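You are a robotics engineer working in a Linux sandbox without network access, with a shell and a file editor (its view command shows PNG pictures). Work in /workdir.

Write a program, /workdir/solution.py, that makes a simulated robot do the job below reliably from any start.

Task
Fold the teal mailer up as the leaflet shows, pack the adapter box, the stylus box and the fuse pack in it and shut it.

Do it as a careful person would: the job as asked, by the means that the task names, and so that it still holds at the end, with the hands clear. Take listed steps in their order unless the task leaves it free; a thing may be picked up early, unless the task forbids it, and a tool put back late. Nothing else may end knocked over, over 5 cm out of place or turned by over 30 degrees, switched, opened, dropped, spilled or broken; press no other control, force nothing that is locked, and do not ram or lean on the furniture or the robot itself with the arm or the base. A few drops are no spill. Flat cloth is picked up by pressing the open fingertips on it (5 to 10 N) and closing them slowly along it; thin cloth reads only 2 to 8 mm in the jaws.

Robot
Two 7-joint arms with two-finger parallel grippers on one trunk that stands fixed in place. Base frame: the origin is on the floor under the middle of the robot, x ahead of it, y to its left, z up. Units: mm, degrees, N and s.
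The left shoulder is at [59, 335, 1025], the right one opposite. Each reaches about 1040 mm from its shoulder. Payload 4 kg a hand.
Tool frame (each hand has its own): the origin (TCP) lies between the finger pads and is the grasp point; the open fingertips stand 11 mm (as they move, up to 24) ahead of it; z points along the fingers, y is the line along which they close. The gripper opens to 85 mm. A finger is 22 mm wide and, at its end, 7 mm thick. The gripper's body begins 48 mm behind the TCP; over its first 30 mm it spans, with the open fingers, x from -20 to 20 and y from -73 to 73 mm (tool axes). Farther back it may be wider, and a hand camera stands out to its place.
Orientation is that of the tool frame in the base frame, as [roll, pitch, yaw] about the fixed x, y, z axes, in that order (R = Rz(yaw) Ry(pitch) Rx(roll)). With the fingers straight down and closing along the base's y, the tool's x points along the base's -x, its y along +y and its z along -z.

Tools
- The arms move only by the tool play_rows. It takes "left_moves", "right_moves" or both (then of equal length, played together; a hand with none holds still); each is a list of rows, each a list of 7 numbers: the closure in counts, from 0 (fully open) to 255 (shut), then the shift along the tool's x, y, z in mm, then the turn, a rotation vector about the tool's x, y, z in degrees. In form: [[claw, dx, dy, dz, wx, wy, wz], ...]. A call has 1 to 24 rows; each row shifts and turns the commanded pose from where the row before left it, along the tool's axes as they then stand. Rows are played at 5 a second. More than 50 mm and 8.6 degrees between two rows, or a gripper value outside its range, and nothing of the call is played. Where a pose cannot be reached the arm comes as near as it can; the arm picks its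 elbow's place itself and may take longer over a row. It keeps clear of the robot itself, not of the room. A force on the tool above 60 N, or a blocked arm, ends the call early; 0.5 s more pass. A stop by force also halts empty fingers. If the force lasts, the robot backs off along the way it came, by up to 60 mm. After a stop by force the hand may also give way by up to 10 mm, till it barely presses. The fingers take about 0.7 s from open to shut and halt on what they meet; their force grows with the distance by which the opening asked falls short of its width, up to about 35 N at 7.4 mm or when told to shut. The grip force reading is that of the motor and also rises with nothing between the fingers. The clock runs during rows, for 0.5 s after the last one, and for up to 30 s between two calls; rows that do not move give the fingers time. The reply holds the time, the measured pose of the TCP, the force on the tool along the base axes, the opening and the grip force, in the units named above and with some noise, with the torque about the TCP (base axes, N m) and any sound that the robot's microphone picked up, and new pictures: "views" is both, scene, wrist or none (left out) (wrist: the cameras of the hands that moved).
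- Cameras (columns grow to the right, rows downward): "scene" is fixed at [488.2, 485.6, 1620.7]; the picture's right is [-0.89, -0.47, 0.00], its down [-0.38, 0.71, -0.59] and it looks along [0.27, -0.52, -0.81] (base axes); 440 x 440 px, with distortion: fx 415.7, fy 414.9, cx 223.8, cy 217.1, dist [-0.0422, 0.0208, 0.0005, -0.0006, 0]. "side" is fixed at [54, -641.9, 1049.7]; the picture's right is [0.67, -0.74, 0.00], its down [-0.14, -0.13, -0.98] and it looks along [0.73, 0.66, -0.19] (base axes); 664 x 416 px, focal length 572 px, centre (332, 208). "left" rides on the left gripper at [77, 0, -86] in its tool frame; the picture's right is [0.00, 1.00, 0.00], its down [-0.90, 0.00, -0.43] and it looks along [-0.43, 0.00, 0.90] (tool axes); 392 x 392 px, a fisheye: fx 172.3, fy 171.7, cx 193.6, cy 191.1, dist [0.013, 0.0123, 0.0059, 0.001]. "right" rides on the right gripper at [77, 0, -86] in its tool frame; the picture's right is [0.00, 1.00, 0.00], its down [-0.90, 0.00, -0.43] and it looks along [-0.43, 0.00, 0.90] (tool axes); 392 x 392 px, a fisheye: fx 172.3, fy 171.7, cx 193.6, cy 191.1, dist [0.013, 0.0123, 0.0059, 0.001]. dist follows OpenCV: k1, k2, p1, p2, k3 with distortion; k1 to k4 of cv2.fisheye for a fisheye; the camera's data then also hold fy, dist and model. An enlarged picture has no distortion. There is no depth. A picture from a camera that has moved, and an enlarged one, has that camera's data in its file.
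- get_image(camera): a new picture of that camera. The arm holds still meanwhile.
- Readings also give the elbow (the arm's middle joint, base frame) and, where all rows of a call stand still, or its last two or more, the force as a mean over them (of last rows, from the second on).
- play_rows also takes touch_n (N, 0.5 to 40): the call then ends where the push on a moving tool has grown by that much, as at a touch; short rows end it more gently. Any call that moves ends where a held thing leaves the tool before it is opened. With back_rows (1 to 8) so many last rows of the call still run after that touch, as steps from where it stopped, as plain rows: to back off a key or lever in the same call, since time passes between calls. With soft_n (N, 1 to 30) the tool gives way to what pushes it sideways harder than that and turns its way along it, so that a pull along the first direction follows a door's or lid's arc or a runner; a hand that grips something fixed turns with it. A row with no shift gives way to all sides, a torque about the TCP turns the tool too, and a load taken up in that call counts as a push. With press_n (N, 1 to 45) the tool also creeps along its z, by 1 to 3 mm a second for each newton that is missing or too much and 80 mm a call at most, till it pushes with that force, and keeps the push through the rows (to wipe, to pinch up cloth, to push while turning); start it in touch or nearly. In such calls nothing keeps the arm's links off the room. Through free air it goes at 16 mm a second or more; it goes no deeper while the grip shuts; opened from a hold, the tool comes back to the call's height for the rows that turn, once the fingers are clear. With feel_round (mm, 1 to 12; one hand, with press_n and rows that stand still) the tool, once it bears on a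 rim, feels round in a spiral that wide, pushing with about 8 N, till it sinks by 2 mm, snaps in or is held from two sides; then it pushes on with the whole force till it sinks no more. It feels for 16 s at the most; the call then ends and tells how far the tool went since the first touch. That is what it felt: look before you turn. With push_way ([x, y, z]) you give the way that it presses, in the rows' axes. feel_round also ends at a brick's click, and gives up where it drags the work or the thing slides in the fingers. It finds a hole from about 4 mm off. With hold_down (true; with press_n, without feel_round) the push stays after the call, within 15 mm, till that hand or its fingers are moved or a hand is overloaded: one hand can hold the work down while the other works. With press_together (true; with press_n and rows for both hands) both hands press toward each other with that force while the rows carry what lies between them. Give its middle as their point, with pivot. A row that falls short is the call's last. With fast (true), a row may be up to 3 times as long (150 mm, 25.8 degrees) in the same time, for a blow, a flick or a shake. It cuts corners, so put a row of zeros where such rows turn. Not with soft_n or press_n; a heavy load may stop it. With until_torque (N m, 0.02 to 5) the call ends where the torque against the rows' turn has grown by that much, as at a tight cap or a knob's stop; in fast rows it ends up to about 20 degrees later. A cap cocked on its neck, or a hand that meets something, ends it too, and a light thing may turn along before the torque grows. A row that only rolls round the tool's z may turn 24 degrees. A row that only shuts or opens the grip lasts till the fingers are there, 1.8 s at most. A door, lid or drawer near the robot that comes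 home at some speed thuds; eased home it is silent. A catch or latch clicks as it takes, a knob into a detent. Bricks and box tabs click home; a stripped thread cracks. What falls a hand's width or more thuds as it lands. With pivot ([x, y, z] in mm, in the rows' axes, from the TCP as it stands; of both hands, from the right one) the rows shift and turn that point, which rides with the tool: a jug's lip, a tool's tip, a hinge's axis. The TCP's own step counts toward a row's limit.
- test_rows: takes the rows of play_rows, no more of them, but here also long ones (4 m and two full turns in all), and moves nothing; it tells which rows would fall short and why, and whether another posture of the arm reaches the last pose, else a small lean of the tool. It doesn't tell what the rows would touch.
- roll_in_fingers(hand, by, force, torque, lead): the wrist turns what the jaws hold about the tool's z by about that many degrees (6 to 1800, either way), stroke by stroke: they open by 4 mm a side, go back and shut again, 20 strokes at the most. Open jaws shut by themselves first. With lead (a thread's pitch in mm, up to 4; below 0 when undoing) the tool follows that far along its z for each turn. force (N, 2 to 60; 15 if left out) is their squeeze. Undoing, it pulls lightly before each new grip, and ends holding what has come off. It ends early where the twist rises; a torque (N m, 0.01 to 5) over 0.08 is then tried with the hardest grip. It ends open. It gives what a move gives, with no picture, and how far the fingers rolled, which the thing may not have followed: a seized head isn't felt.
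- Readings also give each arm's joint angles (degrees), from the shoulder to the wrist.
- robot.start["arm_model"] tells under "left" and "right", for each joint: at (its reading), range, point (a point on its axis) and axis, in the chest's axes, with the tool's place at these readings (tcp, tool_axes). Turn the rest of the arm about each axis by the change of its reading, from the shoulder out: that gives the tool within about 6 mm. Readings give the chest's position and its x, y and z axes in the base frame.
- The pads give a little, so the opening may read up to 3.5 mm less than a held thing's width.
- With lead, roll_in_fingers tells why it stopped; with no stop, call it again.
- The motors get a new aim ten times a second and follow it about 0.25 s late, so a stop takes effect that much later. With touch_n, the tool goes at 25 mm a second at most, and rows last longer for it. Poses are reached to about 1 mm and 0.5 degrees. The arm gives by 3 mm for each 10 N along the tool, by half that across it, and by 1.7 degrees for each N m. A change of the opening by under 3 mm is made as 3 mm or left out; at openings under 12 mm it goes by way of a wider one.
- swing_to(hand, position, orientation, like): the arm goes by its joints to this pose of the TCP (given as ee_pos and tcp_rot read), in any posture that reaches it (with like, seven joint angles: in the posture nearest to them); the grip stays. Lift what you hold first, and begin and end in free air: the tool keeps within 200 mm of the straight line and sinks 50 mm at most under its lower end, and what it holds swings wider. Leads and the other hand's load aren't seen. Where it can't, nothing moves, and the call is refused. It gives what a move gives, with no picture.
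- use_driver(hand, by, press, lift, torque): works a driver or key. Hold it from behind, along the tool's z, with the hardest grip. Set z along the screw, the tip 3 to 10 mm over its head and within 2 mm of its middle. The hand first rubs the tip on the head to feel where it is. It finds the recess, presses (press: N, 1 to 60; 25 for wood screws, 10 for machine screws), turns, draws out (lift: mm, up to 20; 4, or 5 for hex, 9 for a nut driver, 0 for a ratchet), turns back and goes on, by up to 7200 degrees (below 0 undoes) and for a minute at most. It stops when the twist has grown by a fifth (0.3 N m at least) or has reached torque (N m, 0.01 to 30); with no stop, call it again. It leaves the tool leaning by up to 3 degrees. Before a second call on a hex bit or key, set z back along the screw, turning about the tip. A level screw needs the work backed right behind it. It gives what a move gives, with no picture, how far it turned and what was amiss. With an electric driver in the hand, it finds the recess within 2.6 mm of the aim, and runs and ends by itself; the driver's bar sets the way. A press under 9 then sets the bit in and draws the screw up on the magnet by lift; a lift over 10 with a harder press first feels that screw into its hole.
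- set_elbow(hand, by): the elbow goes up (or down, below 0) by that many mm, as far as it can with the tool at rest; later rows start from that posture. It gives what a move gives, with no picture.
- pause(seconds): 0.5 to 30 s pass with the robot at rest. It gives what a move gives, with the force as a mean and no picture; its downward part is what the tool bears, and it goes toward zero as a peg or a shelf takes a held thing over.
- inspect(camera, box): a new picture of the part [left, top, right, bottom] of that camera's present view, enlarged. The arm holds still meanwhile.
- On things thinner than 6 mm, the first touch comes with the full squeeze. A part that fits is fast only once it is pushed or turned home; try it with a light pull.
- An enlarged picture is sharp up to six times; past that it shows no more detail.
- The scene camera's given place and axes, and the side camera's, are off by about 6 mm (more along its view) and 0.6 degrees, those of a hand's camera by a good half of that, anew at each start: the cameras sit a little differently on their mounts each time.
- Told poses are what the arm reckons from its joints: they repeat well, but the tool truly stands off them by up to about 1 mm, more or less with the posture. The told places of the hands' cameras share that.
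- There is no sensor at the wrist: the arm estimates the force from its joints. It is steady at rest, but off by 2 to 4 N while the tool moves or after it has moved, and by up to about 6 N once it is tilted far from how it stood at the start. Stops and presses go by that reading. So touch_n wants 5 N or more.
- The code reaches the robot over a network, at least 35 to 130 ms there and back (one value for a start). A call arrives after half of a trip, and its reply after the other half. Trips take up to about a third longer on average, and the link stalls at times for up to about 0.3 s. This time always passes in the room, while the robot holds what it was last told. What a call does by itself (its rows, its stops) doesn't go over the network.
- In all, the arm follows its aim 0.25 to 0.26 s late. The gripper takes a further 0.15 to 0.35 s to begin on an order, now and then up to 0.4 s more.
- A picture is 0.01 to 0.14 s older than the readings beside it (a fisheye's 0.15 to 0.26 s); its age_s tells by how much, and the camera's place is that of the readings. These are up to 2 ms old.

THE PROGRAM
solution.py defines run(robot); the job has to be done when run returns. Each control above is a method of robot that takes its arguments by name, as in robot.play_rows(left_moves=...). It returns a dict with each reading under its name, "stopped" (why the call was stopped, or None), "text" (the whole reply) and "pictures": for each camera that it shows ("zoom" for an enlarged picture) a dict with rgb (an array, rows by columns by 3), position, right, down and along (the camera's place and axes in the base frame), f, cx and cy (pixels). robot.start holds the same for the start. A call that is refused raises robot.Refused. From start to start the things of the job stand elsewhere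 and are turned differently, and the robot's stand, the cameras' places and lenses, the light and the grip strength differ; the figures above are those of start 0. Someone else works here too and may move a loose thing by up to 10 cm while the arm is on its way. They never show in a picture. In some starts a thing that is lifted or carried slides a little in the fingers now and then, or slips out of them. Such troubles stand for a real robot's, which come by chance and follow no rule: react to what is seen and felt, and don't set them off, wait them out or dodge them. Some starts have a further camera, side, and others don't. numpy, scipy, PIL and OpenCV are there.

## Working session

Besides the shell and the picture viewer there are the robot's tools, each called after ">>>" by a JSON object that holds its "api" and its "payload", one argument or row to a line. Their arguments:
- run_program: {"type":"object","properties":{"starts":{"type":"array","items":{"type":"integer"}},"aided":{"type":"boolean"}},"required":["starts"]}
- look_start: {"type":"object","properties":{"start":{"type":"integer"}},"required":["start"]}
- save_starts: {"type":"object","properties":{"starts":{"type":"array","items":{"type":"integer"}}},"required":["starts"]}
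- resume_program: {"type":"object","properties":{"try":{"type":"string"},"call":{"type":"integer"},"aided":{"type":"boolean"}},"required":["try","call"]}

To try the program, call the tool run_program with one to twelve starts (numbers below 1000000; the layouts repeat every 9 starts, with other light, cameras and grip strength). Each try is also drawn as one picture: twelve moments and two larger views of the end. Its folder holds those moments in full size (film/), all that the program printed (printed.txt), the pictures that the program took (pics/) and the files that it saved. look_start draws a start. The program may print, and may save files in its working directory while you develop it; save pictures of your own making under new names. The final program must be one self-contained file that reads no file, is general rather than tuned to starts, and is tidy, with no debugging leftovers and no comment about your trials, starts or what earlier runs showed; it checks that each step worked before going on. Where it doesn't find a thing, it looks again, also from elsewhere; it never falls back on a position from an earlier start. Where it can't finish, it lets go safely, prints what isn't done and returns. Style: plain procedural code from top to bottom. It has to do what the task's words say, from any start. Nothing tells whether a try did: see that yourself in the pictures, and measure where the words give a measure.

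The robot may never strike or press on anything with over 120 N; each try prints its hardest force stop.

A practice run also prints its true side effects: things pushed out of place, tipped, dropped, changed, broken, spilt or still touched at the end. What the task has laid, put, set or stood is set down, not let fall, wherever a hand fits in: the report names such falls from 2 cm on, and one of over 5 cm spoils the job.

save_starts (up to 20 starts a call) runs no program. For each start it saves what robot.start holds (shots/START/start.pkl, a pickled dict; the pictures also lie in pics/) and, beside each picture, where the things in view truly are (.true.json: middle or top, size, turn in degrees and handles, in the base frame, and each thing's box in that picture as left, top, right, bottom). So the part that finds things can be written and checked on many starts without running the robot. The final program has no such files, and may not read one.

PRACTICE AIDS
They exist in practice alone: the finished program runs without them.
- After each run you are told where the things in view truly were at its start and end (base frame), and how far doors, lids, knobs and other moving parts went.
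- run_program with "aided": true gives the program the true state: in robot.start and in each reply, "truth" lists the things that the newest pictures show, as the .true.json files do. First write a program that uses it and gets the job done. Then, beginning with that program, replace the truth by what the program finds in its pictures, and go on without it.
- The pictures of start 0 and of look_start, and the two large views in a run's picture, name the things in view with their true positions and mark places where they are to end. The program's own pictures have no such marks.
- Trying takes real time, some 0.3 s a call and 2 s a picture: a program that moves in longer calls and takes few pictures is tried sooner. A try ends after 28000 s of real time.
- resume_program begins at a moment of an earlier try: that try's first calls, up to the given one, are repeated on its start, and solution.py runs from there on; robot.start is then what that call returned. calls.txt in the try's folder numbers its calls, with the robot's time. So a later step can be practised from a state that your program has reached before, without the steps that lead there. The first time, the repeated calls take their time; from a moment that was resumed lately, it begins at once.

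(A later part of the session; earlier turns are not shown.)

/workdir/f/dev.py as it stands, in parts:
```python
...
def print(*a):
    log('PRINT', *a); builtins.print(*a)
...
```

>>> {"api": "run_program", "payload": {
  "starts": [4,6,0],
  "aided": true
}}

```text
start 4: the program ran to its end; ended at 1103 s after 469 calls; force stops 0; side effects: none; picture: runs/063_start4/film.png
truly, at the start (base frame, mm): teal mailer middle [612.0, 42.0, 741.0], turned -80.0 degrees; adapter box middle [686.0, 264.0, 748.0], turned -105.0 degrees; teal mailer inside top [616.0, 43.0, 743.0], turned -80.0 degrees; stylus box middle [774.0, 272.0, 748.0], turned -94.0 degrees; fuse pack middle [736.0, -339.0, 748.0], turned -124.0 degrees; teal mailer right front ear middle [550.0, -82.0, 741.0], turned to -0.0 degrees (shut 90.0, open 0.0); teal mailer right wall top middle [639.0, -115.0, 741.0], turned to -0.0 degrees (shut 90.0, open 0.0); teal mailer left inner wall middle [579.0, 233.0, 741.0], turned to -0.0 degrees (shut 90.0, open 0.0); teal mailer right outer wall middle [633.0, -81.0, 741.0], turned to -0.0 degrees (shut 90.0, open 0.0); teal mailer left front ear middle [512.0, 139.0, 741.0], turned to -0.0 degrees (shut 90.0, open 0.0); teal mailer right inner wall middle [645.0, -149.0, 741.0], turned to -0.0 degrees (shut 90.0, open 0.0); teal mailer left wall top middle [585.0, 200.0, 741.0], turned to -0.0 degrees (shut 90.0, open 0.0); teal mailer left outer wall middle [591.0, 166.0, 741.0], turned to -0.0 degrees (shut 90.0, open 0.0); teal mailer front wall middle [530.0, 28.0, 741.0], turned to 0.0 degrees (shut 90.0, open 0.0); teal mailer right back ear middle [711.0, -55.0, 741.0], turned to 0.0 degrees (shut 90.0, open 0.0);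 teal mailer left back ear middle [673.0, 167.0, 741.0], turned to 0.0 degrees (shut 90.0, open 0.0)
truly, at the end (base frame, mm): teal mailer middle [590.0, 54.0, 741.0], turned -89.0 degrees; adapter box middle [593.0, 108.0, 751.0], turned 2.0 degrees; teal mailer inside top [594.0, 54.0, 743.0], turned -89.0 degrees; stylus box middle [594.0, 1.0, 751.0], turned -177.0 degrees; fuse pack middle [594.0, 54.0, 751.0], turned -179.0 degrees; teal mailer left wall top middle [588.0, 144.0, 804.0], turned to 92.0 degrees (shut 90.0, open 0.0); teal mailer right wall top middle [592.0, -36.0, 804.0], turned to 92.7 degrees (shut 90.0, open 0.0); teal mailer left lid wing middle [590.0, 137.0, 779.0], turned to 89.0 degrees (shut 90.0, open 0.0); teal mailer left outer wall middle [588.0, 148.0, 773.0], turned to 89.6 degrees (shut 90.0, open 0.0); teal mailer right lid wing middle [593.0, -28.0, 779.0], turned to 89.0 degrees (shut 90.0, open 0.0); teal mailer right outer wall middle [592.0, -39.0, 773.0], turned to 89.6 degrees (shut 90.0, open 0.0); teal mailer left inner wall middle [588.0, 141.0, 774.0], turned to 87.3 degrees (shut 90.0, open 0.0); teal mailer left front ear middle [559.0, 144.0, 772.0], turned to 89.4 degrees (shut 90.0, open 0.0); teal mailer right inner wall middle [592.0, -32.0, 774.0], turned to 86.7 degrees (shut 90.0, open 0.0); teal mailer right front ear middle [563.0, -37.0, 772.0], turned to 89.4 degrees (shut 90.0, open 0.0); teal mailer left back ear middle [617.0, 145.0, 771.0], turned to 89.5 degrees (shut 90.0, open 0.0)
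truly, parts that move: teal mailer right front ear turns from 90 (shut) to 0 (open) degrees: -0 at the start, -26 to 163.9 on the way, 89.4 at the end; teal mailer right wall top turns from 90 (shut) to 0 (open) degrees: -0 at the start, -0 to 94.6 on the way, 92.7 at the end; teal mailer left inner wall turns from 90 (shut) to 0 (open) degrees: -0 at the start, -0 to 134 on the way, 87.3 at the end; teal mailer right outer wall turns from 90 (shut) to 0 (open) degrees: -0 at the start, -0.2 to 90.5 on the way, 89.6 at the end; teal mailer left front ear turns from 90 (shut) to 0 (open) degrees: -0 at the start, -26 to 165 on the way, 89.4 at the end; teal mailer right inner wall turns from 90 (shut) to 0 (open) degrees: -0 at the start, -0 to 134.5 on the way, 86.7 at the end; teal mailer left wall top turns from 90 (shut) to 0 (open) degrees: -0 at the start, -0 to 94.9 on the way, 92 at the end; teal mailer left outer wall turns from 90 (shut) to 0 (open) degrees: -0 at the start, -0.2 to 90.4 on the way, 89.6 at the end
Stopped while packing the stylus box: stopped in row 10 (left hand): the held thing left the tool; the commanded pose is now the measured one
The mailer is folded, packed and shut.
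calls 469 clock 1102.9 real 2060 last ['shut the lid']

start 6: the program ran to its end; ended at 1078 s after 452 calls; force stops 0; side effects: none; picture: runs/063_start6/film.png
truly, at the start (base frame, mm): teal mailer middle [624.0, -121.0, 741.0], turned -67.0 degrees; adapter box middle [566.0, 211.0, 748.0], turned -101.0 degrees; teal mailer inside top [627.0, -119.0, 743.0], turned -67.0 degrees; stylus box middle [668.0, 165.0, 748.0], turned -78.0 degrees; fuse pack middle [823.0, -343.0, 748.0], turned -138.0 degrees; teal mailer front wall middle [547.0, -152.0, 741.0], turned to 0.0 degrees (shut 90.0, open 0.0); teal mailer right front ear middle [591.0, -256.0, 741.0], turned to -0.0 degrees (shut 90.0, open 0.0); teal mailer left inner wall middle [550.0, 58.0, 741.0], turned to -0.0 degrees (shut 90.0, open 0.0); teal mailer right outer wall middle [672.0, -236.0, 741.0], turned to -0.0 degrees (shut 90.0, open 0.0); teal mailer left front ear middle [505.0, -48.0, 741.0], turned to -0.0 degrees (shut 90.0, open 0.0); teal mailer right wall top middle [685.0, -268.0, 741.0], turned to -0.0 degrees (shut 90.0, open 0.0); teal mailer left wall top middle [563.0, 27.0, 741.0], turned to -0.0 degrees (shut 90.0, open 0.0); teal mailer right inner wall middle [698.0, -300.0, 741.0], turned to -0.0 degrees (shut 90.0, open 0.0); teal mailer left outer wall middle [576.0, -5.0, 741.0], turned to -0.0 degrees (shut 90.0, open 0.0); teal mailer right back ear middle [742.0, -193.0, 741.0], turned to 0.0 degrees (shut 90.0, open 0.0); teal mailer back wall middle [701.0, -89.0, 741.0], turned to -0.0 degrees (shut 90.0, open 0.0)
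truly, at the end (base frame, mm): teal mailer middle [593.0, -103.0, 741.0], turned -91.0 degrees; adapter box middle [597.0, -49.0, 751.0], turned -3.0 degrees; teal mailer inside top [597.0, -103.0, 743.0], turned -91.0 degrees; stylus box middle [596.0, -156.0, 751.0], turned 0.0 degrees; fuse pack middle [596.0, -103.0, 751.0], turned 179.0 degrees; teal mailer right wall top middle [592.0, -193.0, 804.0], turned to 90.8 degrees (shut 90.0, open 0.0); teal mailer left wall top middle [594.0, -13.0, 804.0], turned to 92.9 degrees (shut 90.0, open 0.0); teal mailer right lid wing middle [593.0, -185.0, 780.0], turned to 89.0 degrees (shut 90.0, open 0.0); teal mailer left lid wing middle [596.0, -21.0, 780.0], turned to 89.0 degrees (shut 90.0, open 0.0); teal mailer right outer wall middle [592.0, -196.0, 773.0], turned to 89.6 degrees (shut 90.0, open 0.0); teal mailer left outer wall middle [594.0, -9.0, 773.0], turned to 89.6 degrees (shut 90.0, open 0.0); teal mailer right inner wall middle [592.0, -189.0, 774.0], turned to 88.5 degrees (shut 90.0, open 0.0); teal mailer left inner wall middle [594.0, -17.0, 774.0], turned to 86.4 degrees (shut 90.0, open 0.0); teal mailer right front ear middle [563.0, -193.0, 772.0], turned to 89.4 degrees (shut 90.0, open 0.0); teal mailer left front ear middle [565.0, -12.0, 772.0], turned to 89.4 degrees (shut 90.0, open 0.0); teal mailer right back ear middle [620.0, -193.0, 771.0], turned to 89.5 degrees (shut 90.0, open 0.0)
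truly, parts that move: teal mailer front wall turns from 90 (shut) to 0 (open) degrees: 0 at the start, 0 to 147.9 on the way, 89.3 at the end; teal mailer right front ear turns from 90 (shut) to 0 (open) degrees: -0 at the start, -27 to 165.4 on the way, 89.4 at the end; teal mailer left inner wall turns from 90 (shut) to 0 (open) degrees: -0 at the start, -0 to 133.9 on the way, 86.4 at the end; teal mailer right outer wall turns from 90 (shut) to 0 (open) degrees: -0 at the start, -0.2 to 90.4 on the way, 89.6 at the end; teal mailer left front ear turns from 90 (shut) to 0 (open) degrees: -0 at the start, -27 to 167.1 on the way, 89.4 at the end; teal mailer right wall top turns from 90 (shut) to 0 (open) degrees: -0 at the start, -0 to 94 on the way, 90.8 at the end; teal mailer left wall top turns from 90 (shut) to 0 (open) degrees: -0 at the start, -0 to 94.7 on the way, 92.9 at the end; teal mailer right inner wall turns from 90 (shut) to 0 (open) degrees: -0 at the start, -0 to 133.9 on the way, 88.5 at the end
The mailer is folded, packed and shut.
calls 452 clock 1078.1 real 2022 last ['shut the lid']

start 0: the program ran to its end; ended at 1022 s after 437 calls; force stops 0; side effects: none; picture: runs/063_start0/film.png
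truly, at the start (base frame, mm): teal mailer middle [615.0, 56.0, 741.0], turned -99.0 degrees; adapter box middle [742.0, 316.0, 748.0], turned -94.0 degrees; teal mailer inside top [619.0, 55.0, 743.0], turned -99.0 degrees; stylus box middle [842.0, 252.0, 748.0], turned -107.0 degrees; fuse pack middle [822.0, -365.0, 748.0], turned -115.0 degrees; teal mailer right inner wall middle [583.0, -136.0, 741.0], turned to -0.0 degrees (shut 90.0, open 0.0); teal mailer right wall top middle [589.0, -102.0, 741.0], turned to -0.0 degrees (shut 90.0, open 0.0); teal mailer left front ear middle [553.0, 180.0, 741.0], turned to -0.0 degrees (shut 90.0, open 0.0); teal mailer right front ear middle [516.0, -42.0, 741.0], turned to -0.0 degrees (shut 90.0, open 0.0); teal mailer right outer wall middle [595.0, -68.0, 741.0], turned to -0.0 degrees (shut 90.0, open 0.0); teal mailer left wall top middle [641.0, 213.0, 741.0], turned to -0.0 degrees (shut 90.0, open 0.0); teal mailer left outer wall middle [636.0, 179.0, 741.0], turned to -0.0 degrees (shut 90.0, open 0.0); teal mailer left inner wall middle [647.0, 247.0, 741.0], turned to -0.0 degrees (shut 90.0, open 0.0); teal mailer front wall middle [533.0, 69.0, 741.0], turned to -0.0 degrees (shut 90.0, open 0.0); teal mailer right back ear middle [677.0, -69.0, 741.0], turned to 0.0 degrees (shut 90.0, open 0.0); teal mailer left back ear middle [714.0, 153.0, 741.0], turned to 0.0 degrees (shut 90.0, open 0.0)
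truly, at the end (base frame, mm): teal mailer middle [616.0, 44.0, 741.0], turned -89.0 degrees; adapter box middle [619.0, 99.0, 751.0], turned 2.0 degrees; teal mailer inside top [620.0, 45.0, 743.0], turned -89.0 degrees; stylus box middle [621.0, -10.0, 751.0], turned 2.0 degrees; fuse pack middle [621.0, 44.0, 751.0], turned -179.0 degrees; teal mailer left wall top middle [614.0, 135.0, 804.0], turned to 91.3 degrees (shut 90.0, open 0.0); teal mailer right wall top middle [617.0, -46.0, 804.0], turned to 92.6 degrees (shut 90.0, open 0.0); teal mailer left lid wing middle [616.0, 127.0, 779.0], turned to 89.0 degrees (shut 90.0, open 0.0); teal mailer left outer wall middle [614.0, 138.0, 773.0], turned to 89.6 degrees (shut 90.0, open 0.0); teal mailer right lid wing middle [619.0, -38.0, 779.0], turned to 89.0 degrees (shut 90.0, open 0.0); teal mailer right outer wall middle [617.0, -49.0, 773.0], turned to 89.6 degrees (shut 90.0, open 0.0); teal mailer left inner wall middle [614.0, 131.0, 774.0], turned to 88.0 degrees (shut 90.0, open 0.0); teal mailer left front ear middle [585.0, 134.0, 772.0], turned to 89.4 degrees (shut 90.0, open 0.0); teal mailer right inner wall middle [617.0, -42.0, 774.0], turned to 86.8 degrees (shut 90.0, open 0.0); teal mailer right front ear middle [588.0, -46.0, 772.0], turned to 89.4 degrees (shut 90.0, open 0.0); teal mailer left back ear middle [642.0, 135.0, 771.0], turned to 89.5 degrees (shut 90.0, open 0.0)
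truly, parts that move: teal mailer right inner wall turns from 90 (shut) to 0 (open) degrees: -0 at the start, -0 to 134.1 on the way, 86.8 at the end; teal mailer right wall top turns from 90 (shut) to 0 (open) degrees: -0 at the start, -0 to 94.4 on the way, 92.6 at the end; teal mailer left front ear turns from 90 (shut) to 0 (open) degrees: -0 at the start, -25.3 to 165.9 on the way, 89.4 at the end; teal mailer right front ear turns from 90 (shut) to 0 (open) degrees: -0 at the start, -25.3 to 163.6 on the way, 89.4 at the end; teal mailer right outer wall turns from 90 (shut) to 0 (open) degrees: -0 at the start, -0.1 to 90.5 on the way, 89.6 at the end; teal mailer left wall top turns from 90 (shut) to 0 (open) degrees: -0 at the start, -0 to 94.8 on the way, 91.3 at the end; teal mailer left outer wall turns from 90 (shut) to 0 (open) degrees: -0 at the start, -0.2 to 90.4 on the way, 89.6 at the end; teal mailer left inner wall turns from 90 (shut) to 0 (open) degrees: -0 at the start, -0 to 130.3 on the way, 88 at the end
The mailer is folded, packed and shut.
calls 437 clock 1022.0 real 1997 last ['shut the lid']
```

```bash
cd /workdir; cat /tmp/d1.txt | cut -c1-140; ls -la runs/063_start4 | head -20; grep -v "get_i\|inspe\|swing" runs/063_start4/log.txt | grep "===\|table\|item\|PRINT\|REFUSED\|TIGHT\|heard\|reach" | cut -c1-170
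```

```text
== y -120 s -1
Stopped while trying to fold the back wall: the right arm finds no way to [ 728. -359. 1025.]
  tight ['fold_front_wall:695', 'fold_box:9'] right 0 [33, 52, -30, 145, 134, 70, 89]
  tight ['fold_front_wall:696', 'fold_box:9'] right 5 [27, 55, -26, 140, 142, 66, 93]
  tight ['fold_front_wall:698', 'fold_box:9'] right 6 [25, 39, -28, 139, 133, 52, 101]
  tight ['rise:298', 'watch:315'] right 4 [25, 5, -22, 125, 69, 25, 170]
== y -80 s -1
  tight ['rise:298', 'watch:315'] right 9 [-26, 79, -33, 21, -25, 108, 18]
  tight ['fold_front_wall:695', 'fold_box:9'] right 6 [39, 50, -28, 139, 129, 64, 92]
== y -40 s -1
== y 100 s -1
== y 160 s -1
Stopped while trying to lift the lid: the right arm finds no way to [ 646.   37. 1025.]
  tight ['hold:455', 'fold_ear:721'] left -3 [41, 42, 31, 117, 80, -10, -104]
  tight ['release:465', 'hold:446'] left -51 [38, 38, 25, 116, 112, -6, -134]
  tight ['rise:298', 'watch:315'] left 9 [70, 28, 73, 101, 145, -45, -166]
total 21388
drwxr-xr-x  4 agent agent     4096 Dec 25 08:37 .
drwxr-xr-x 68 agent agent     4096 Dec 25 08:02 ..
-rw-r--r--  1 agent agent     9969 Jan  1  1970 calls.txt
-rw-r--r--  1 agent agent 20639380 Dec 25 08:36 dev.pkl
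drwxr-xr-x  2 agent agent     4096 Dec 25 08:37 film
-rw-r--r--  1 agent agent  1130315 Jan  1  1970 film.png
-rw-r--r--  1 agent agent    33393 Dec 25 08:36 log.txt
drwxr-xr-x  2 agent agent     4096 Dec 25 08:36 pics
-rw-r--r--  1 agent agent      236 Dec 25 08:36 printed.txt
-rw-r--r--  1 agent agent    53915 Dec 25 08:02 solution.py
=== survey (call 0)
=== lay the blank at the table edge (call 21)
   item adapter box 119,251,0 -90.0 0
#43 91s play_ feel_table:570 l 67,186,26 F -4,1,8 w0 r 66,-192,25 F -2,0,7 w0 | 
   table 739.4754558872028
=== move the adapter box out of the way (call 54)
=== move the stylus box out of the way (call 54)
=== move the fuse pack out of the way (call 54)
=== lift the lid (call 54)
=== fold the back wall (call 85)
=== fold the front wall (call 95)
=== fold the right back ear (call 104)
=== fold the right front ear (call 125)
=== fold the left back ear (call 133)
=== fold the left front ear (call 154)
=== lift the left side panel (call 162)
=== lock the left side wall (call 183)
#211 534s play_ roll_side:779 l 14,91,33 F -8,-2,21 w11 <heard=click> | liw=90 lwt=91 bw=88
=== flatten the right lid wing (call 219)
=== lift the right side panel (call 238)
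=== lock the right side wall (call 247)
#273 678s play_ roll_side:779 r 14,-90,33 F -4,2,16 w11 <heard=click> | rwt=89 riw=91
=== pack adapter box (call 286)
   item adapter box 4,53,4 1.0 0
=== pack stylus box (call 310)
   item stylus box -5,216,1 -90.0 0
PRINT Stopped while packing the stylus box: stopped in row 10 (left hand): the held thing left the tool; the commanded pose is now the measured one
   item stylus box -10,194,1 41.0 0
   item stylus box 3,-53,4 -178.0 0
=== pack fuse pack (call 369)
   item fuse pack 4,0,4 -180.0 0
=== fold the tuck flap (call 391)
=== fold the right lid wing (call 407)
=== fold the left lid wing (call 416)
=== shut the lid (call 437)
PRINT The mailer is folded, packed and shut.
```

View /workdir/runs/063_start4/film.png

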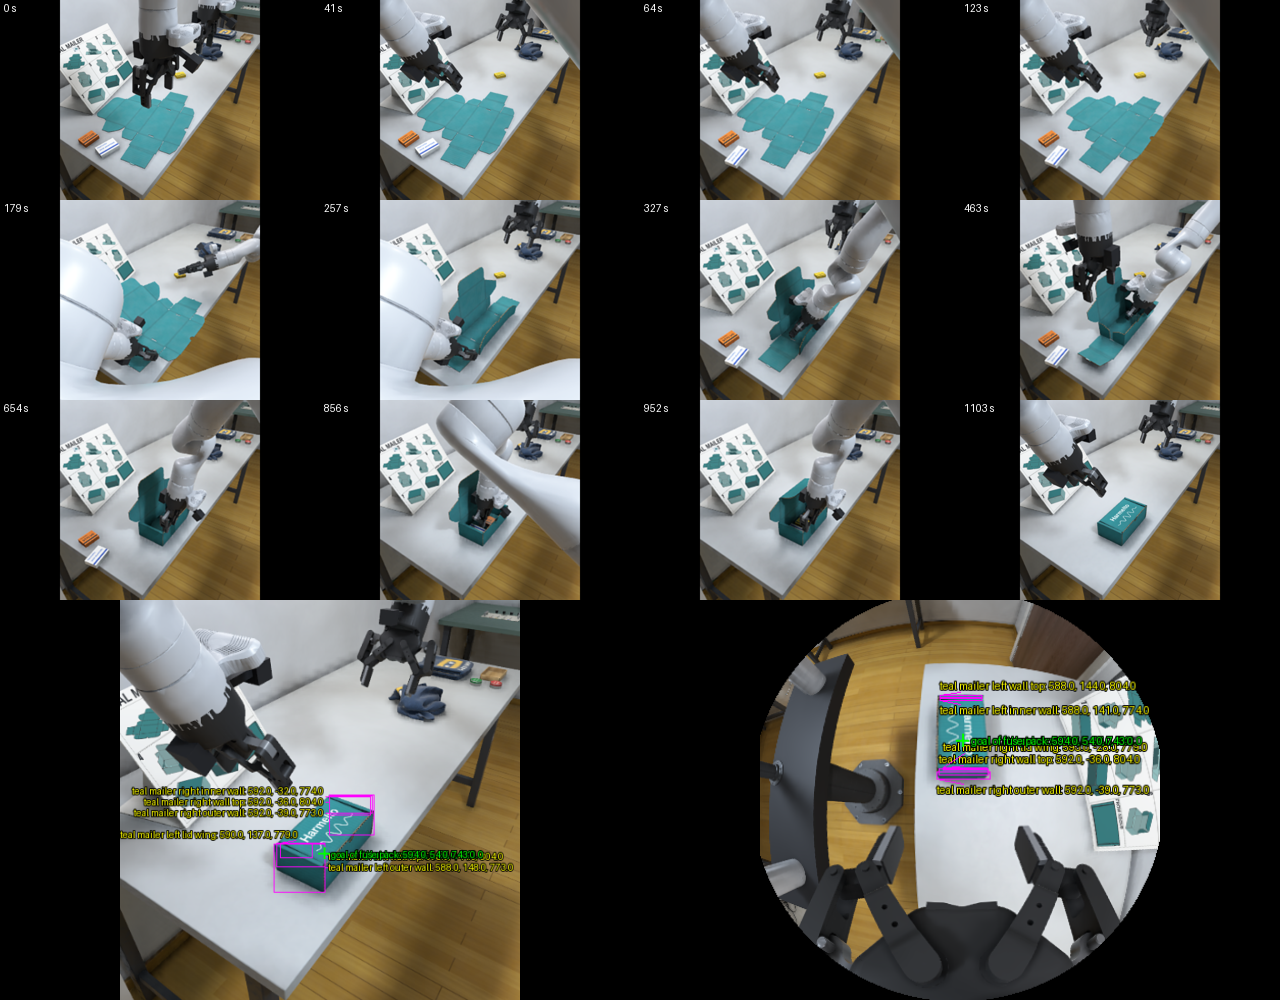

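```bash
cd /workdir; grep "===\|look at" runs/063_start6/log.txt | awk '/===/{print; next} {l=$0; sub(/err.*tilt/,"",l); if(l!=p) print l; p=l}' | cut -c1-175; grep -h "table\|item\|TIGHT\|REFUSED\|WANTED\|heard" runs/063_start[06]/log.txt | cut -c1-150
```

```text
=== survey (call 0)
   look at [ 624. -121.  740.] 23.0  0 | 
=== lay the blank at the table edge (call 21)
   look at [ 576. -100.  740.] 0.0  0 | 
   look at [ 574.  -100.   739.4] 0.0  0 | 
=== move the adapter box out of the way (call 51)
=== move the stylus box out of the way (call 69)
=== move the fuse pack out of the way (call 69)
=== lift the lid (call 69)
   look at [574.  -99.  739.4] 0.0  0 | 
   look at [575.  -99.  739.4] 0.0  0 | llw=55
   look at [573.  -98.  739.4] 1.0  0 | rwt=2 bw=32 llw=28
=== fold the back wall (call 100)
   look at [574.  -98.  739.4] 1.0  0 | rwt=2 rbe=-13 bw=86 lbe=-13 llw=29
=== fold the front wall (call 110)
   look at [578.  -99.  739.4] 0.0  0 | fw=86 rfe=-11 lfe=-11 rwt=2 rbe=-13 bw=86 lbe=-13 llw=28
=== fold the left back ear (call 119)
   look at [578.  -99.  739.4] 0.0  0 | fw=86 rfe=-11 lfe=-11 rbe=-13 bw=86 lbe=-12 llw=28
   look at [579.  -99.  739.4] 0.0  0 | fw=86 rfe=-11 lfe=-11 rbe=-13 bw=85 lbe=89 llw=28
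=== fold the left front ear (call 140)
   look at [581.  -98.  739.4] -1.0  0 | fw=85 rfe=-11 lfe=88 rbe=-13 bw=85 lbe=89 llw=28
=== fold the right back ear (call 148)
   look at [580.  -98.  739.4] -1.0  0 | fw=85 rfe=-11 lfe=88 rbe=-13 bw=84 lbe=89 llw=28
   look at [580.  -99.  739.4] -1.0  0 | fw=85 rfe=-11 lfe=88 rbe=-13 bw=84 lbe=89 llw=28
   look at [581.  -99.  739.4] -1.0  0 | fw=85 rfe=-11 lfe=88 rbe=88 bw=85 lbe=89 llw=28
=== fold the right front ear (call 169)
   look at [ 583.  -100.   739.4] -1.0  0 | fw=86 rfe=87 lfe=88 rbe=88 bw=85 lbe=89 llw=28
=== lift the right side panel (call 177)
   look at [ 582.  -100.   739.4] -1.0  0 | fw=86 rfe=87 lfe=88 rbe=88 bw=85 lbe=89 llw=28
   look at [ 583.  -101.   739.4] -1.0  0 | fw=86 rfe=87 lfe=88 rbe=88 bw=85 lbe=89 llw=28
   look at [ 584.  -102.   739.4] -1.0  0 | fw=86 rfe=87 lfe=88 riw=25 rbe=88 bw=85 lbe=89 llw=28
=== lock the right side wall (call 198)
   look at [ 587.  -105.   739.4] -1.0  0 | fw=88 rfe=89 row=90 lfe=88 rwt=92 riw=87 rbe=89 bw=88 lbe=89 llw=28
=== flatten the left lid wing (call 218)
   look at [ 585.  -104.   739.4] -1.0  0 | fw=88 rfe=89 row=90 lfe=88 rwt=92 riw=87 rbe=89 bw=88 lbe=89 llw=28
   look at [ 585.  -104.   739.4] -1.0  0 | fw=90 rfe=90 row=90 lfe=88 rwt=92 riw=87 rbe=89 bw=88 lbe=89 llw=28
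   look at [ 586.  -103.   739.4] -1.0  0 | fw=91 rfe=90 row=90 lfe=88 rwt=92 riw=87 rbe=89 bw=88 lbe=89 llw=-4
=== lift the left side panel (call 237)
   look at [ 586.  -103.   739.4] -1.0  0 | fw=91 rfe=90 liw=21 row=90 lfe=88 rwt=92 lwt=6 riw=87 rbe=89 bw=88 lbe=89 llw=-4
=== lock the left side wall (call 246)
   look at [ 588.  -100.   739.4] -1.0  1 | fw=90 rfe=89 liw=76 row=90 lfe=88 rwt=92 lwt=38 riw=87 low=83 rbe=89 bw=89 lbe=89 llw=-3
   look at [ 588.  -100.   739.4] -1.0  0 | fw=89 rfe=89 liw=86 row=90 lfe=89 rwt=92 lwt=94 riw=88 low=90 rbe=89 bw=89 lbe=89 llw=-3
=== pack adapter box (call 286)
=== pack stylus box (call 310)
=== pack fuse pack (call 334)
=== fold the tuck flap (call 374)
   look at [ 588.  -100.   739.4] -1.0  0 | fw=91 rfe=90 liw=86 row=90 lfe=90 rwt=92 lwt=94 riw=88 low=90 rbe=89 bw=89 lbe=89 llw=-3
   look at [ 589.  -100.   739.4] -1.0  0 | fw=91 rfe=90 liw=86 row=90 lfe=90 rwt=92 lwt=93 riw=88 low=90 rbe=89 bw=90 lbe=89 llw=-3 tf=69
=== fold the left lid wing (call 390)
   look at [590.  -99.  739.4] -1.0  0 | fw=91 rfe=90 liw=86 row=90 lfe=90 rwt=92 lwt=93 riw=88 low=90 rbe=89 bw=89 lbe=89 llw=87 tf=69
=== fold the right lid wing (call 399)
   look at [590.  -99.  739.4] -1.0  0 | fw=91 rfe=90 liw=86 row=90 lfe=90 rwt=91 lwt=93 riw=88 low=90 rbe=89 bw=89 lbe=89 llw=87 tf=69
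   look at [ 590.  -100.   739.4] -1.0  0 | fw=91 rfe=90 liw=86 row=90 lfe=90 rwt=91 lwt=93 riw=88 low=90 rbe=89 bw=89 lbe=89 llw=87 tf=69
   look at [ 591.  -100.   739.4] -1.0  0 | fw=91 rfe=90 liw=86 row=90 lfe=90 rwt=91 lwt=93 riw=88 low=90 rbe=89 bw=89 lbe=89 llw=87 rlw=86 tf=69
=== shut the lid (call 420)
   look at [ 591.  -100.   739.4] -1.0  0 | fw=91 rfe=90 liw=86 row=90 lfe=90 rwt=91 lwt=93 riw=88 low=90 rbe=89 bw=89 lbe=90 llw=87 rlw=86 tf=69
   look at [ 593.  -103.   739.4] -1.0  0 | fw=89 rfe=89 liw=86 row=90 lfe=90 rwt=91 lwt=93 riw=88 low=90 rbe=89 bw=91 lbe=90 llw=89 rlw=89 lid=91 tf=89
=== lay the blank at the table edge (call 21)
#25 66s play_ feel_table:570 l 65,191,25 F -2,0,6 w0 r 70,-185,25 F -3,-2,12 w0 | 
   table 738.9927582649448
#177 470s play_ roll_side:779 l 16,91,34 F -9,-1,22 w11 <heard=click> | lwt=89 liw=91 bw=88
#239 607s play_ roll_side:779 r 15,-90,33 F -6,1,20 w11 <heard=click> | riw=93 rwt=88
#255 643s inspe look_at_item:1224 | 
#275 677s get_i find_item:1221 | 
#276 677s get_i find_item:1221 | 
   item adapter box 4,53,4 1.0 0
#279 685s inspe look_at_item:1224 | 
#293 707s get_i find_item:1221 | 
#294 707s get_i find_item:1221 | 
   item stylus box -5,215,1 -90.0 0
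#297 719s inspe look_at_item:1224 | 
#317 754s get_i find_item:1221 | 
#318 754s get_i find_item:1221 | 
   item stylus box 4,-53,4 2.0 0
#321 763s inspe look_at_item:1224 | 
#335 786s get_i find_item:1221 | 
#336 786s get_i find_item:1221 | 
   item fuse pack -5,-216,1 -90.0 0
#339 798s inspe look_at_item:1224 | 
#357 825s get_i find_item:1221 | 
#358 825s get_i find_item:1221 | 
   item fuse pack 5,-1,4 -180.0 0
=== lay the blank at the table edge (call 21)
#25 66s play_ feel_table:570 l 90,185,26 F -2,1,6 w0 r 66,-209,25 F -1,0,4 w0 | 
#40 126s play_ feel_table:570 l 64,186,25 F -4,2,7 w0 r 64,-186,25 F -3,-2,5 w0 | 
   table 739.398752487957
#55 165s inspe look_at_item:1224 | 
#64 176s get_i find_item:1221 | 
   item adapter box -8,341,1 -90.0 0
#211 547s play_ roll_side:779 r 19,-92,35 F -3,-1,2 w12 STOP row 2 (right hand): the held thing left the tool; the commanded  <heard=click> | rwt=81 r
#273 690s play_ roll_side:779 l 14,90,33 F -4,0,16 w11 <heard=click> | liw=95 lwt=86
#289 728s inspe look_at_item:1224 | 
#309 760s get_i find_item:1221 | 
#310 760s get_i find_item:1221 | 
   item adapter box 3,54,4 -1.0 0
#313 773s inspe look_at_item:1224 | 
#333 806s get_i find_item:1221 | 
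#334 806s get_i find_item:1221 | 
   item stylus box 4,-53,4 2.0 0
#337 817s inspe look_at_item:1224 | 
#351 839s get_i find_item:1221 | 
#352 839s get_i find_item:1221 | 
   item fuse pack -4,-215,1 -90.0 0
#355 852s inspe look_at_item:1224 | 
#373 879s get_i find_item:1221 | 
#374 879s get_i find_item:1221 | 
   item fuse pack 3,0,4 180.0 0
```

```bash
cd /workdir/f; cat > ds.py <<'E'
import pickle,cv2,numpy as np,glob
from PIL import Image
def load(run):
    d=pickle.load(open(glob.glob(f'/workdir/runs/{run}*')[0]+'/dev.pkl','rb'))
    for p in d['pics']: p['picture']['rgb']=cv2.imdecode(p['picture']['rgb'],1)
    return d
def sheet(ims,cols=4,name='m',labels=None,size=None):
    ims=[np.ascontiguousarray(i if size is None else cv2.resize(i,(size,size),interpolation=cv2.INTER_AREA)) for i in ims]
    for i,l in zip(ims,labels or []): cv2.putText(i,l,(2,12),0,.42,(255,0,0),1,cv2.LINE_AA)
    while len(ims)%cols: ims.append(ims[0]*0)
    Image.fromarray(np.vstack([np.hstack(ims[i:i+cols]) for i in range(0,len(ims),cols)])).save(f'/workdir/v/{name}.png')
E
python3 - <<'E'
from ds import *
d=load('063_start4'); P=d['pics']
print(len(P)); print([(i,p['call'],p['picture']['side'],[k for k in p['stack'] if k not in('look','g','<lambda>')][0],round(p['picture']['f']),len(p['hinges'])) for i,p in enumerate(P)])
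sheet([p['picture']['rgb'].copy() for p in P[:12]],4,labels=[str(i) for i in range(12)])
E
```

```text
82
[(0, 3, 1, 'survey', 172, 0), (1, 4, 1, 'survey', 219, 0), (2, 5, -1, 'survey', 172, 0), (3, 6, -1, 'survey', 175, 0), (4, 9, 1, 'survey', 172, 0), (5, 10, 1, 'survey', 148, 0), (6, 11, -1, 'survey', 172, 0), (7, 12, -1, 'survey', 152, 0), (8, 17, 1, 'survey', 172, 0), (9, 18, -1, 'survey', 172, 0), (10, 19, -1, 'survey', 280, 0), (11, 20, 1, 'survey', 278, 0), (12, 22, 1, 'clear_away', 172, 0), (13, 25, 1, 'look_at_item', 362, 0), (14, 34, -1, 'find_item', 172, 0), (15, 38, -1, 'repeat', 280, 0), (16, 39, 1, 'repeat', 279, 0), (17, 53, -1, 'repeat', 280, 0), (18, 54, 1, 'repeat', 281, 0), (19, 57, -1, 'hold', 297, 0), (20, 61, -1, 'hold', 297, 0), (21, 74, 1, 'lift_lid', 285, 0), (22, 85, -1, 'repeat', 284, 3), (23, 95, -1, 'repeat', 264, 3), (24, 104, -1, 'repeat', 244, 1), (25, 112, -1, 'hold', 237, 0), (26, 116, -1, 'hold', 238, 0), (27, 125, -1, 'repeat', 238, 2), (28, 133, -1, 'repeat', 239, 2), (29, 141, 1, 'hold', 238, 0), (30, 145, 1, 'hold', 238, 0), (31, 154, 1, 'repeat', 235, 2), (32, 162, 1, 'repeat', 238, 2), (33, 170, 1, 'hold', 237, 0), (34, 174, 1, 'hold', 237, 0), (35, 183, 1, 'repeat', 237, 3), (36, 202, 1, 'repeat', 238, 3), (37, 219, 1, 'repeat', 310, 3), (38, 226, -1, 'hold', 234, 0), (39, 230, -1, 'hold', 234, 0), (40, 238, -1, 'repeat', 236, 1), (41, 247, -1, 'repeat', 236, 3), (42, 264, -1, 'repeat', 236, 3), (43, 281, -1, 'repeat', 310, 3), (44, 289, 1, 'look_at_item', 391, 0), (45, 296, -1, 'put_in', 311, 0), (46, 307, -1, 'pack', 311, 0), (47, 308, 1, 'pack', 308, 0), (48, 309, -1, 'find_item', 172, 0), (49, 310, 1, 'find_item', 172, 0), (50, 313, 1, 'look_at_item', 386, 0), (51, 325, -1, 'pack', 311, 0), (52, 326, 1, 'pack', 312, 0), (53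, 327, -1, 'find_item', 172, 0), (54, 328, 1, 'find_item', 172, 0), (55, 331, 1, 'look_at_item', 394, 0), (56, 342, -1, 'pack', 311, 0), (57, 343, 1, 'pack', 310, 0), (58, 344, -1, 'find_item', 172, 0), (59, 345, 1, 'find_item', 172, 0), (60, 348, 1, 'look_at_item', 302, 0), (61, 355, -1, 'put_in', 311, 0), (62, 366, -1, 'pack', 311, 0), (63, 367, 1, 'pack', 310, 0), (64, 368, -1, 'find_item', 172, 0), (65, 369, 1, 'find_item', 172, 0), (66, 372, -1, 'look_at_item', 317, 0), (67, 379, 1, 'put_in', 310, 0), (68, 388, -1, 'pack', 312, 0), (69, 389, 1, 'pack', 310, 0), (70, 390, -1, 'find_item', 172, 0), (71, 391, 1, 'find_item', 172, 0), (72, 394, -1, 'hold', 312, 0), (73, 398, -1, 'hold', 312, 0), (74, 407, -1, 'repeat', 314, 2), (75, 416, -1, 'repeat', 349, 2), (76, 424, 1, 'hold', 360, 0), (77, 428, 1, 'hold', 364, 0), (78, 437, 1, 'repeat', 362, 2), (79, 445, 1, 'hold', 390, 0), (80, 449, 1, 'hold', 390, 0), (81, 464, 1, 'repeat', 396, 2)]
```

View /workdir/v/m.png

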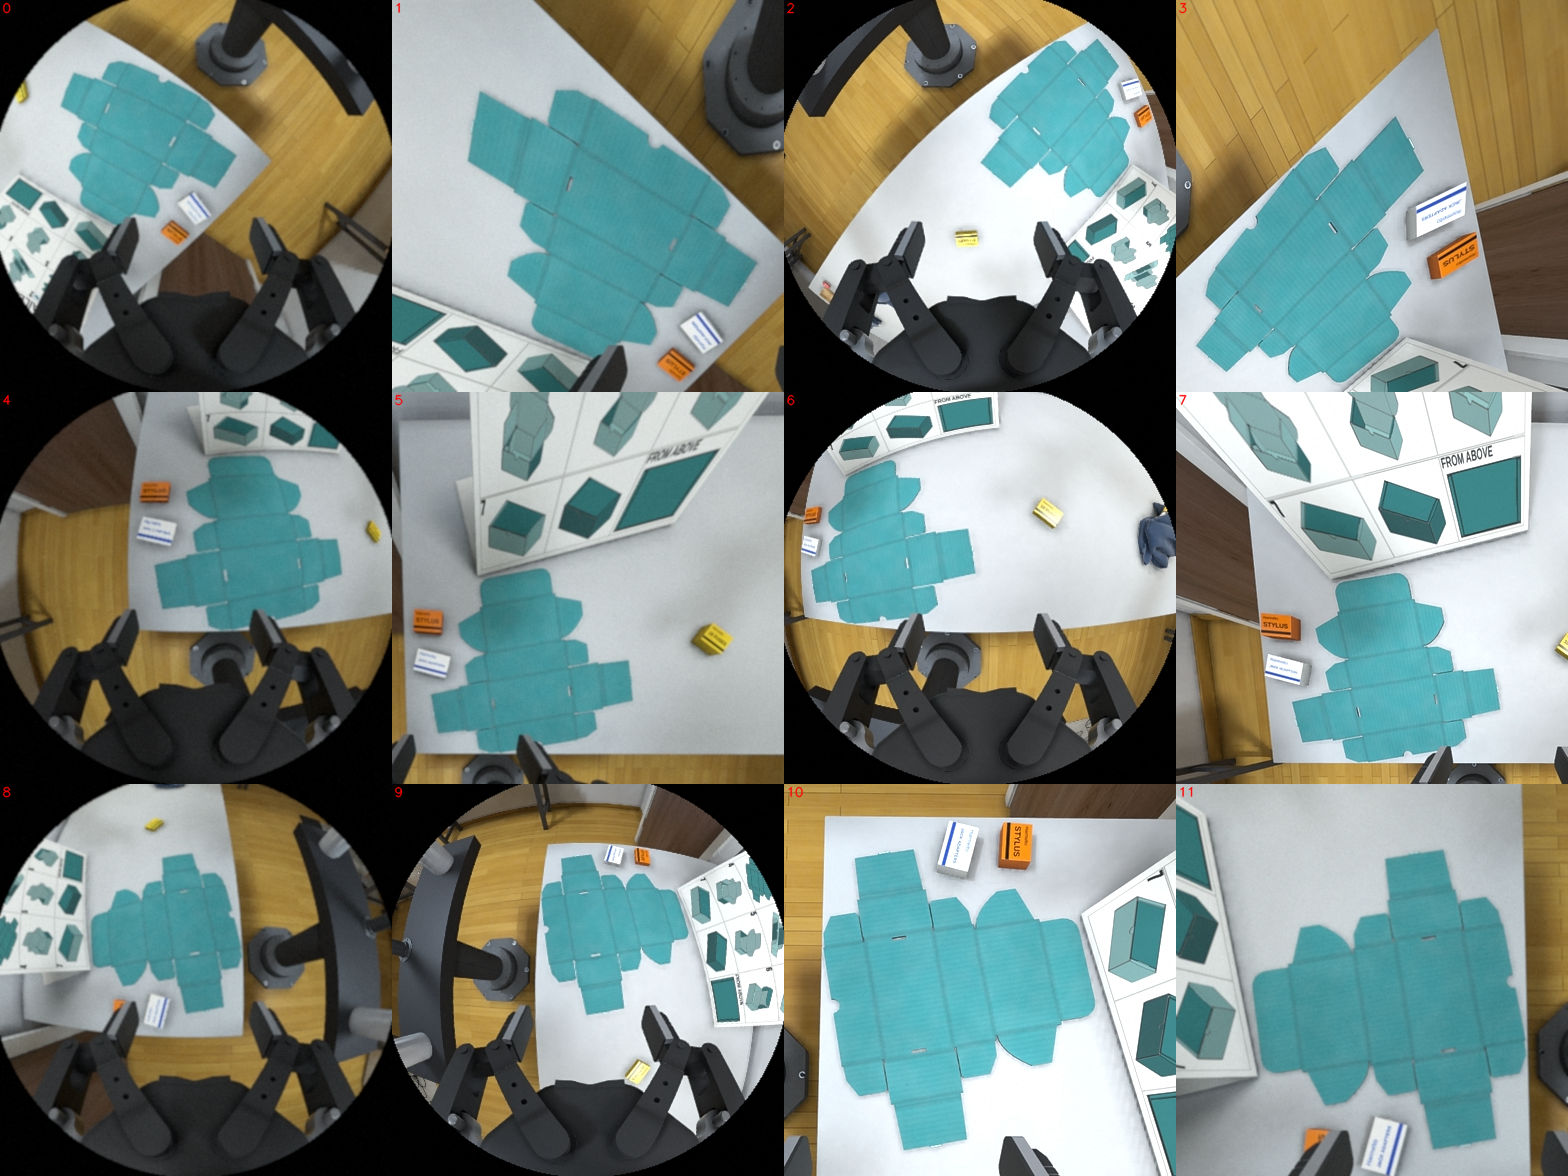

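```bash
cd /workdir/f; python3 - <<'E'
from ds import *
d=load('063_start4'); P=d['pics']
L=[21,22,23,24,27,28,31,32,36,37,40,43]
sheet([P[i]['picture']['rgb'].copy() for i in L],4,labels=[str(i) for i in L])
L=[13,44,45,47,50,60,66,68,74,75,78,81]
sheet([P[i]['picture']['rgb'].copy() for i in L],4,'m2',labels=[str(i) for i in L])
E
sed -n '/=== lock the left side wall/,/=== pack adapter/p' ../runs/063_start6/log.txt | cut -c1-140 | grep -v "swing\|rise"; sed -n '/=== lock the right side wall/,/=== flatten/p' ../runs/063_start6/log.txt | cut -c1-140 | grep -v "swing\|rise"
```

```text
=== lock the left side wall (call 246)
#248 637s play_ roll_side:771 l 0,226,27 F 0,3,-3 w0 | liw=23
#249 640s play_ roll_side:772 l 1,121,113 F -2,4,1 w58 | liw=45 lwt=18 low=70
#250 643s play_ roll_side:773 l 4,87,84 F -2,1,0 w46 | liw=75 low=87
#251 645s play_ roll_side:774 l 10,84,54 F -4,3,-2 w33 | liw=129 lwt=16 low=89
#252 646s play_ roll_side:775 l 10,85,53 F -2,-3,-1 w21 | liw=134 lwt=26
#253 648s play_ roll_side:776 l 10,89,57 F -1,-4,-5 w15 | liw=129 lwt=40
#254 650s play_ roll_side:777 l 17,91,38 F -3,0,10 w12 | liw=122 lwt=55
#255 652s play_ roll_side:779 l 17,91,36 F -5,1,20 w12 | liw=118 lwt=61
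#256 652s play_ roll_side:779 l 17,91,36 F -7,2,25 w12 | liw=111 lwt=68
#257 653s play_ roll_side:779 l 17,91,35 F -9,3,31 w12 | 
#258 655s play_ roll_side:779 l 17,92,36 F -1,-1,1 w11 STOP row 2 (left hand): the held thing left the tool; the commanded p | liw=113 lwt=6
#259 656s play_ roll_side:779 l 18,90,35 F -10,4,38 w12 | liw=109 lwt=70
#260 658s play_ roll_side:783 l -23,88,91 F 1,1,-1 w29 | liw=76 lwt=38 low=83
#263 668s play_ watch:318 l -13,191,290 F -2,2,-2 w85 | 
#264 668s inspe look:1218 | 
   look at [ 588.  -100.   739.4] -1.0 err [0. 0.] 0.0 tilt 1 | fw=90 rfe=89 liw=76 row=90 lfe=88 rwt=92 lwt=38 riw=87 low=83 rbe=89 bw=89 l
#266 678s play_ roll_side:771 l 5,131,96 F 1,3,-2 w85 | liw=74 low=52
#267 679s play_ roll_side:772 l 6,116,80 F 0,2,-4 w85 | 
#268 681s play_ roll_side:773 l 5,87,83 F 0,4,-3 w46 | low=84
#269 684s play_ roll_side:774 l 10,84,53 F -1,2,-2 w33 | liw=99 lwt=48 low=87
#270 685s play_ roll_side:775 l 11,88,54 F 0,0,-3 w18 | liw=118 lwt=51 low=90
#271 687s play_ roll_side:776 l 11,89,58 F 1,-3,-3 w11 | liw=123 lwt=53
#272 689s play_ roll_side:777 l 15,90,36 F -1,-1,8 w11 | liw=113 lwt=67
#273 690s play_ roll_side:779 l 14,90,33 F -4,0,16 w11 <heard=click> | liw=95 lwt=86
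#274 691s play_ roll_side:779 l 14,89,33 F -5,2,21 w11 | liw=89 lwt=92
#275 692s play_ roll_side:779 l 15,89,33 F -6,2,27 w11 | liw=86 lwt=95
#276 693s play_ roll_side:779 l 15,89,32 F -9,3,32 w11 | 
#277 696s play_ roll_side:783 l -25,87,90 F 1,1,0 w28 | 
#280 707s play_ watch:318 l -14,189,289 F -2,1,-4 w85 | 
#281 707s inspe look:1218 | 
   look at [ 588.  -100.   739.4] -1.0 err [0. 0.] 0.0 tilt 0 | fw=89 rfe=89 liw=86 row=90 lfe=89 rwt=92 lwt=94 riw=88 low=90 rbe=89 bw=89 l
#282 708s play_ release:465 r -59,-60,123 F 0,-1,-3 w38 STOP row 2 (right hand): the held thing left the tool; the commanded  | 
#283 710s play_ release:465 r -59,-59,137 F 1,-1,-2 w41 | 
#286 716s play_ watch:318 r -6,-191,289 F 0,-2,-2 w85 | 
=== pack adapter box (call 286)
=== lock the right side wall (call 198)
#200 527s play_ roll_side:771 r 0,-226,27 F 2,-2,-2 w0 | rwt=2 riw=28
#201 531s play_ roll_side:772 r 1,-120,113 F 3,-2,0 w58 | row=70 rwt=12 riw=53
#202 533s play_ roll_side:773 r 4,-86,83 F -2,-3,2 w44 | rfe=89 row=90 riw=82
#203 535s play_ roll_side:774 r 10,-84,54 F -2,-3,4 w34 | rwt=9 riw=134
#204 537s play_ roll_side:775 r 10,-87,51 F -1,-1,-7 w22 | rwt=27
#205 538s play_ roll_side:776 r 12,-89,56 F 2,0,-9 w16 | rwt=37 riw=130
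#206 541s play_ roll_side:777 r 18,-91,41 F -1,-1,-1 w12 STOP row 8 (right hand): the held thing left the tool; the commanded  | rwt=54 riw=
#207 542s play_ roll_side:777 r 18,-91,37 F -1,1,9 w12 | 
#208 543s play_ roll_side:779 r 18,-91,37 F -2,0,1 w12 STOP row 1 (right hand): the held thing left the tool; the commanded  | 
#209 544s play_ roll_side:779 r 19,-92,36 F -2,-2,18 w12 | rwt=65 riw=114
#210 545s play_ roll_side:779 r 19,-91,35 F -4,-3,24 w12 | rwt=72 riw=107
#211 547s play_ roll_side:779 r 19,-92,35 F -3,-1,2 w12 STOP row 2 (right hand): the held thing left the tool; the commanded  <heard=click> 
#212 547s play_ roll_side:779 r 19,-91,33 F -7,-4,32 w12 | rwt=93 riw=87
#213 548s play_ roll_side:779 r 19,-91,33 F -10,-5,39 w12 | 
#214 550s play_ roll_side:783 r -21,-88,88 F 0,-2,0 w28 | 
#217 562s play_ watch:318 r -7,-190,290 F 2,-1,-1 w85 | 
#218 562s inspe look:1218 | 
   look at [ 587.  -105.   739.4] -1.0 err [0. 0.] 0.0 tilt 0 | fw=88 rfe=89 row=90 lfe=88 rwt=92 riw=87 rbe=89 bw=88 lbe=89 llw=28
=== flatten the left lid wing (call 218)
```

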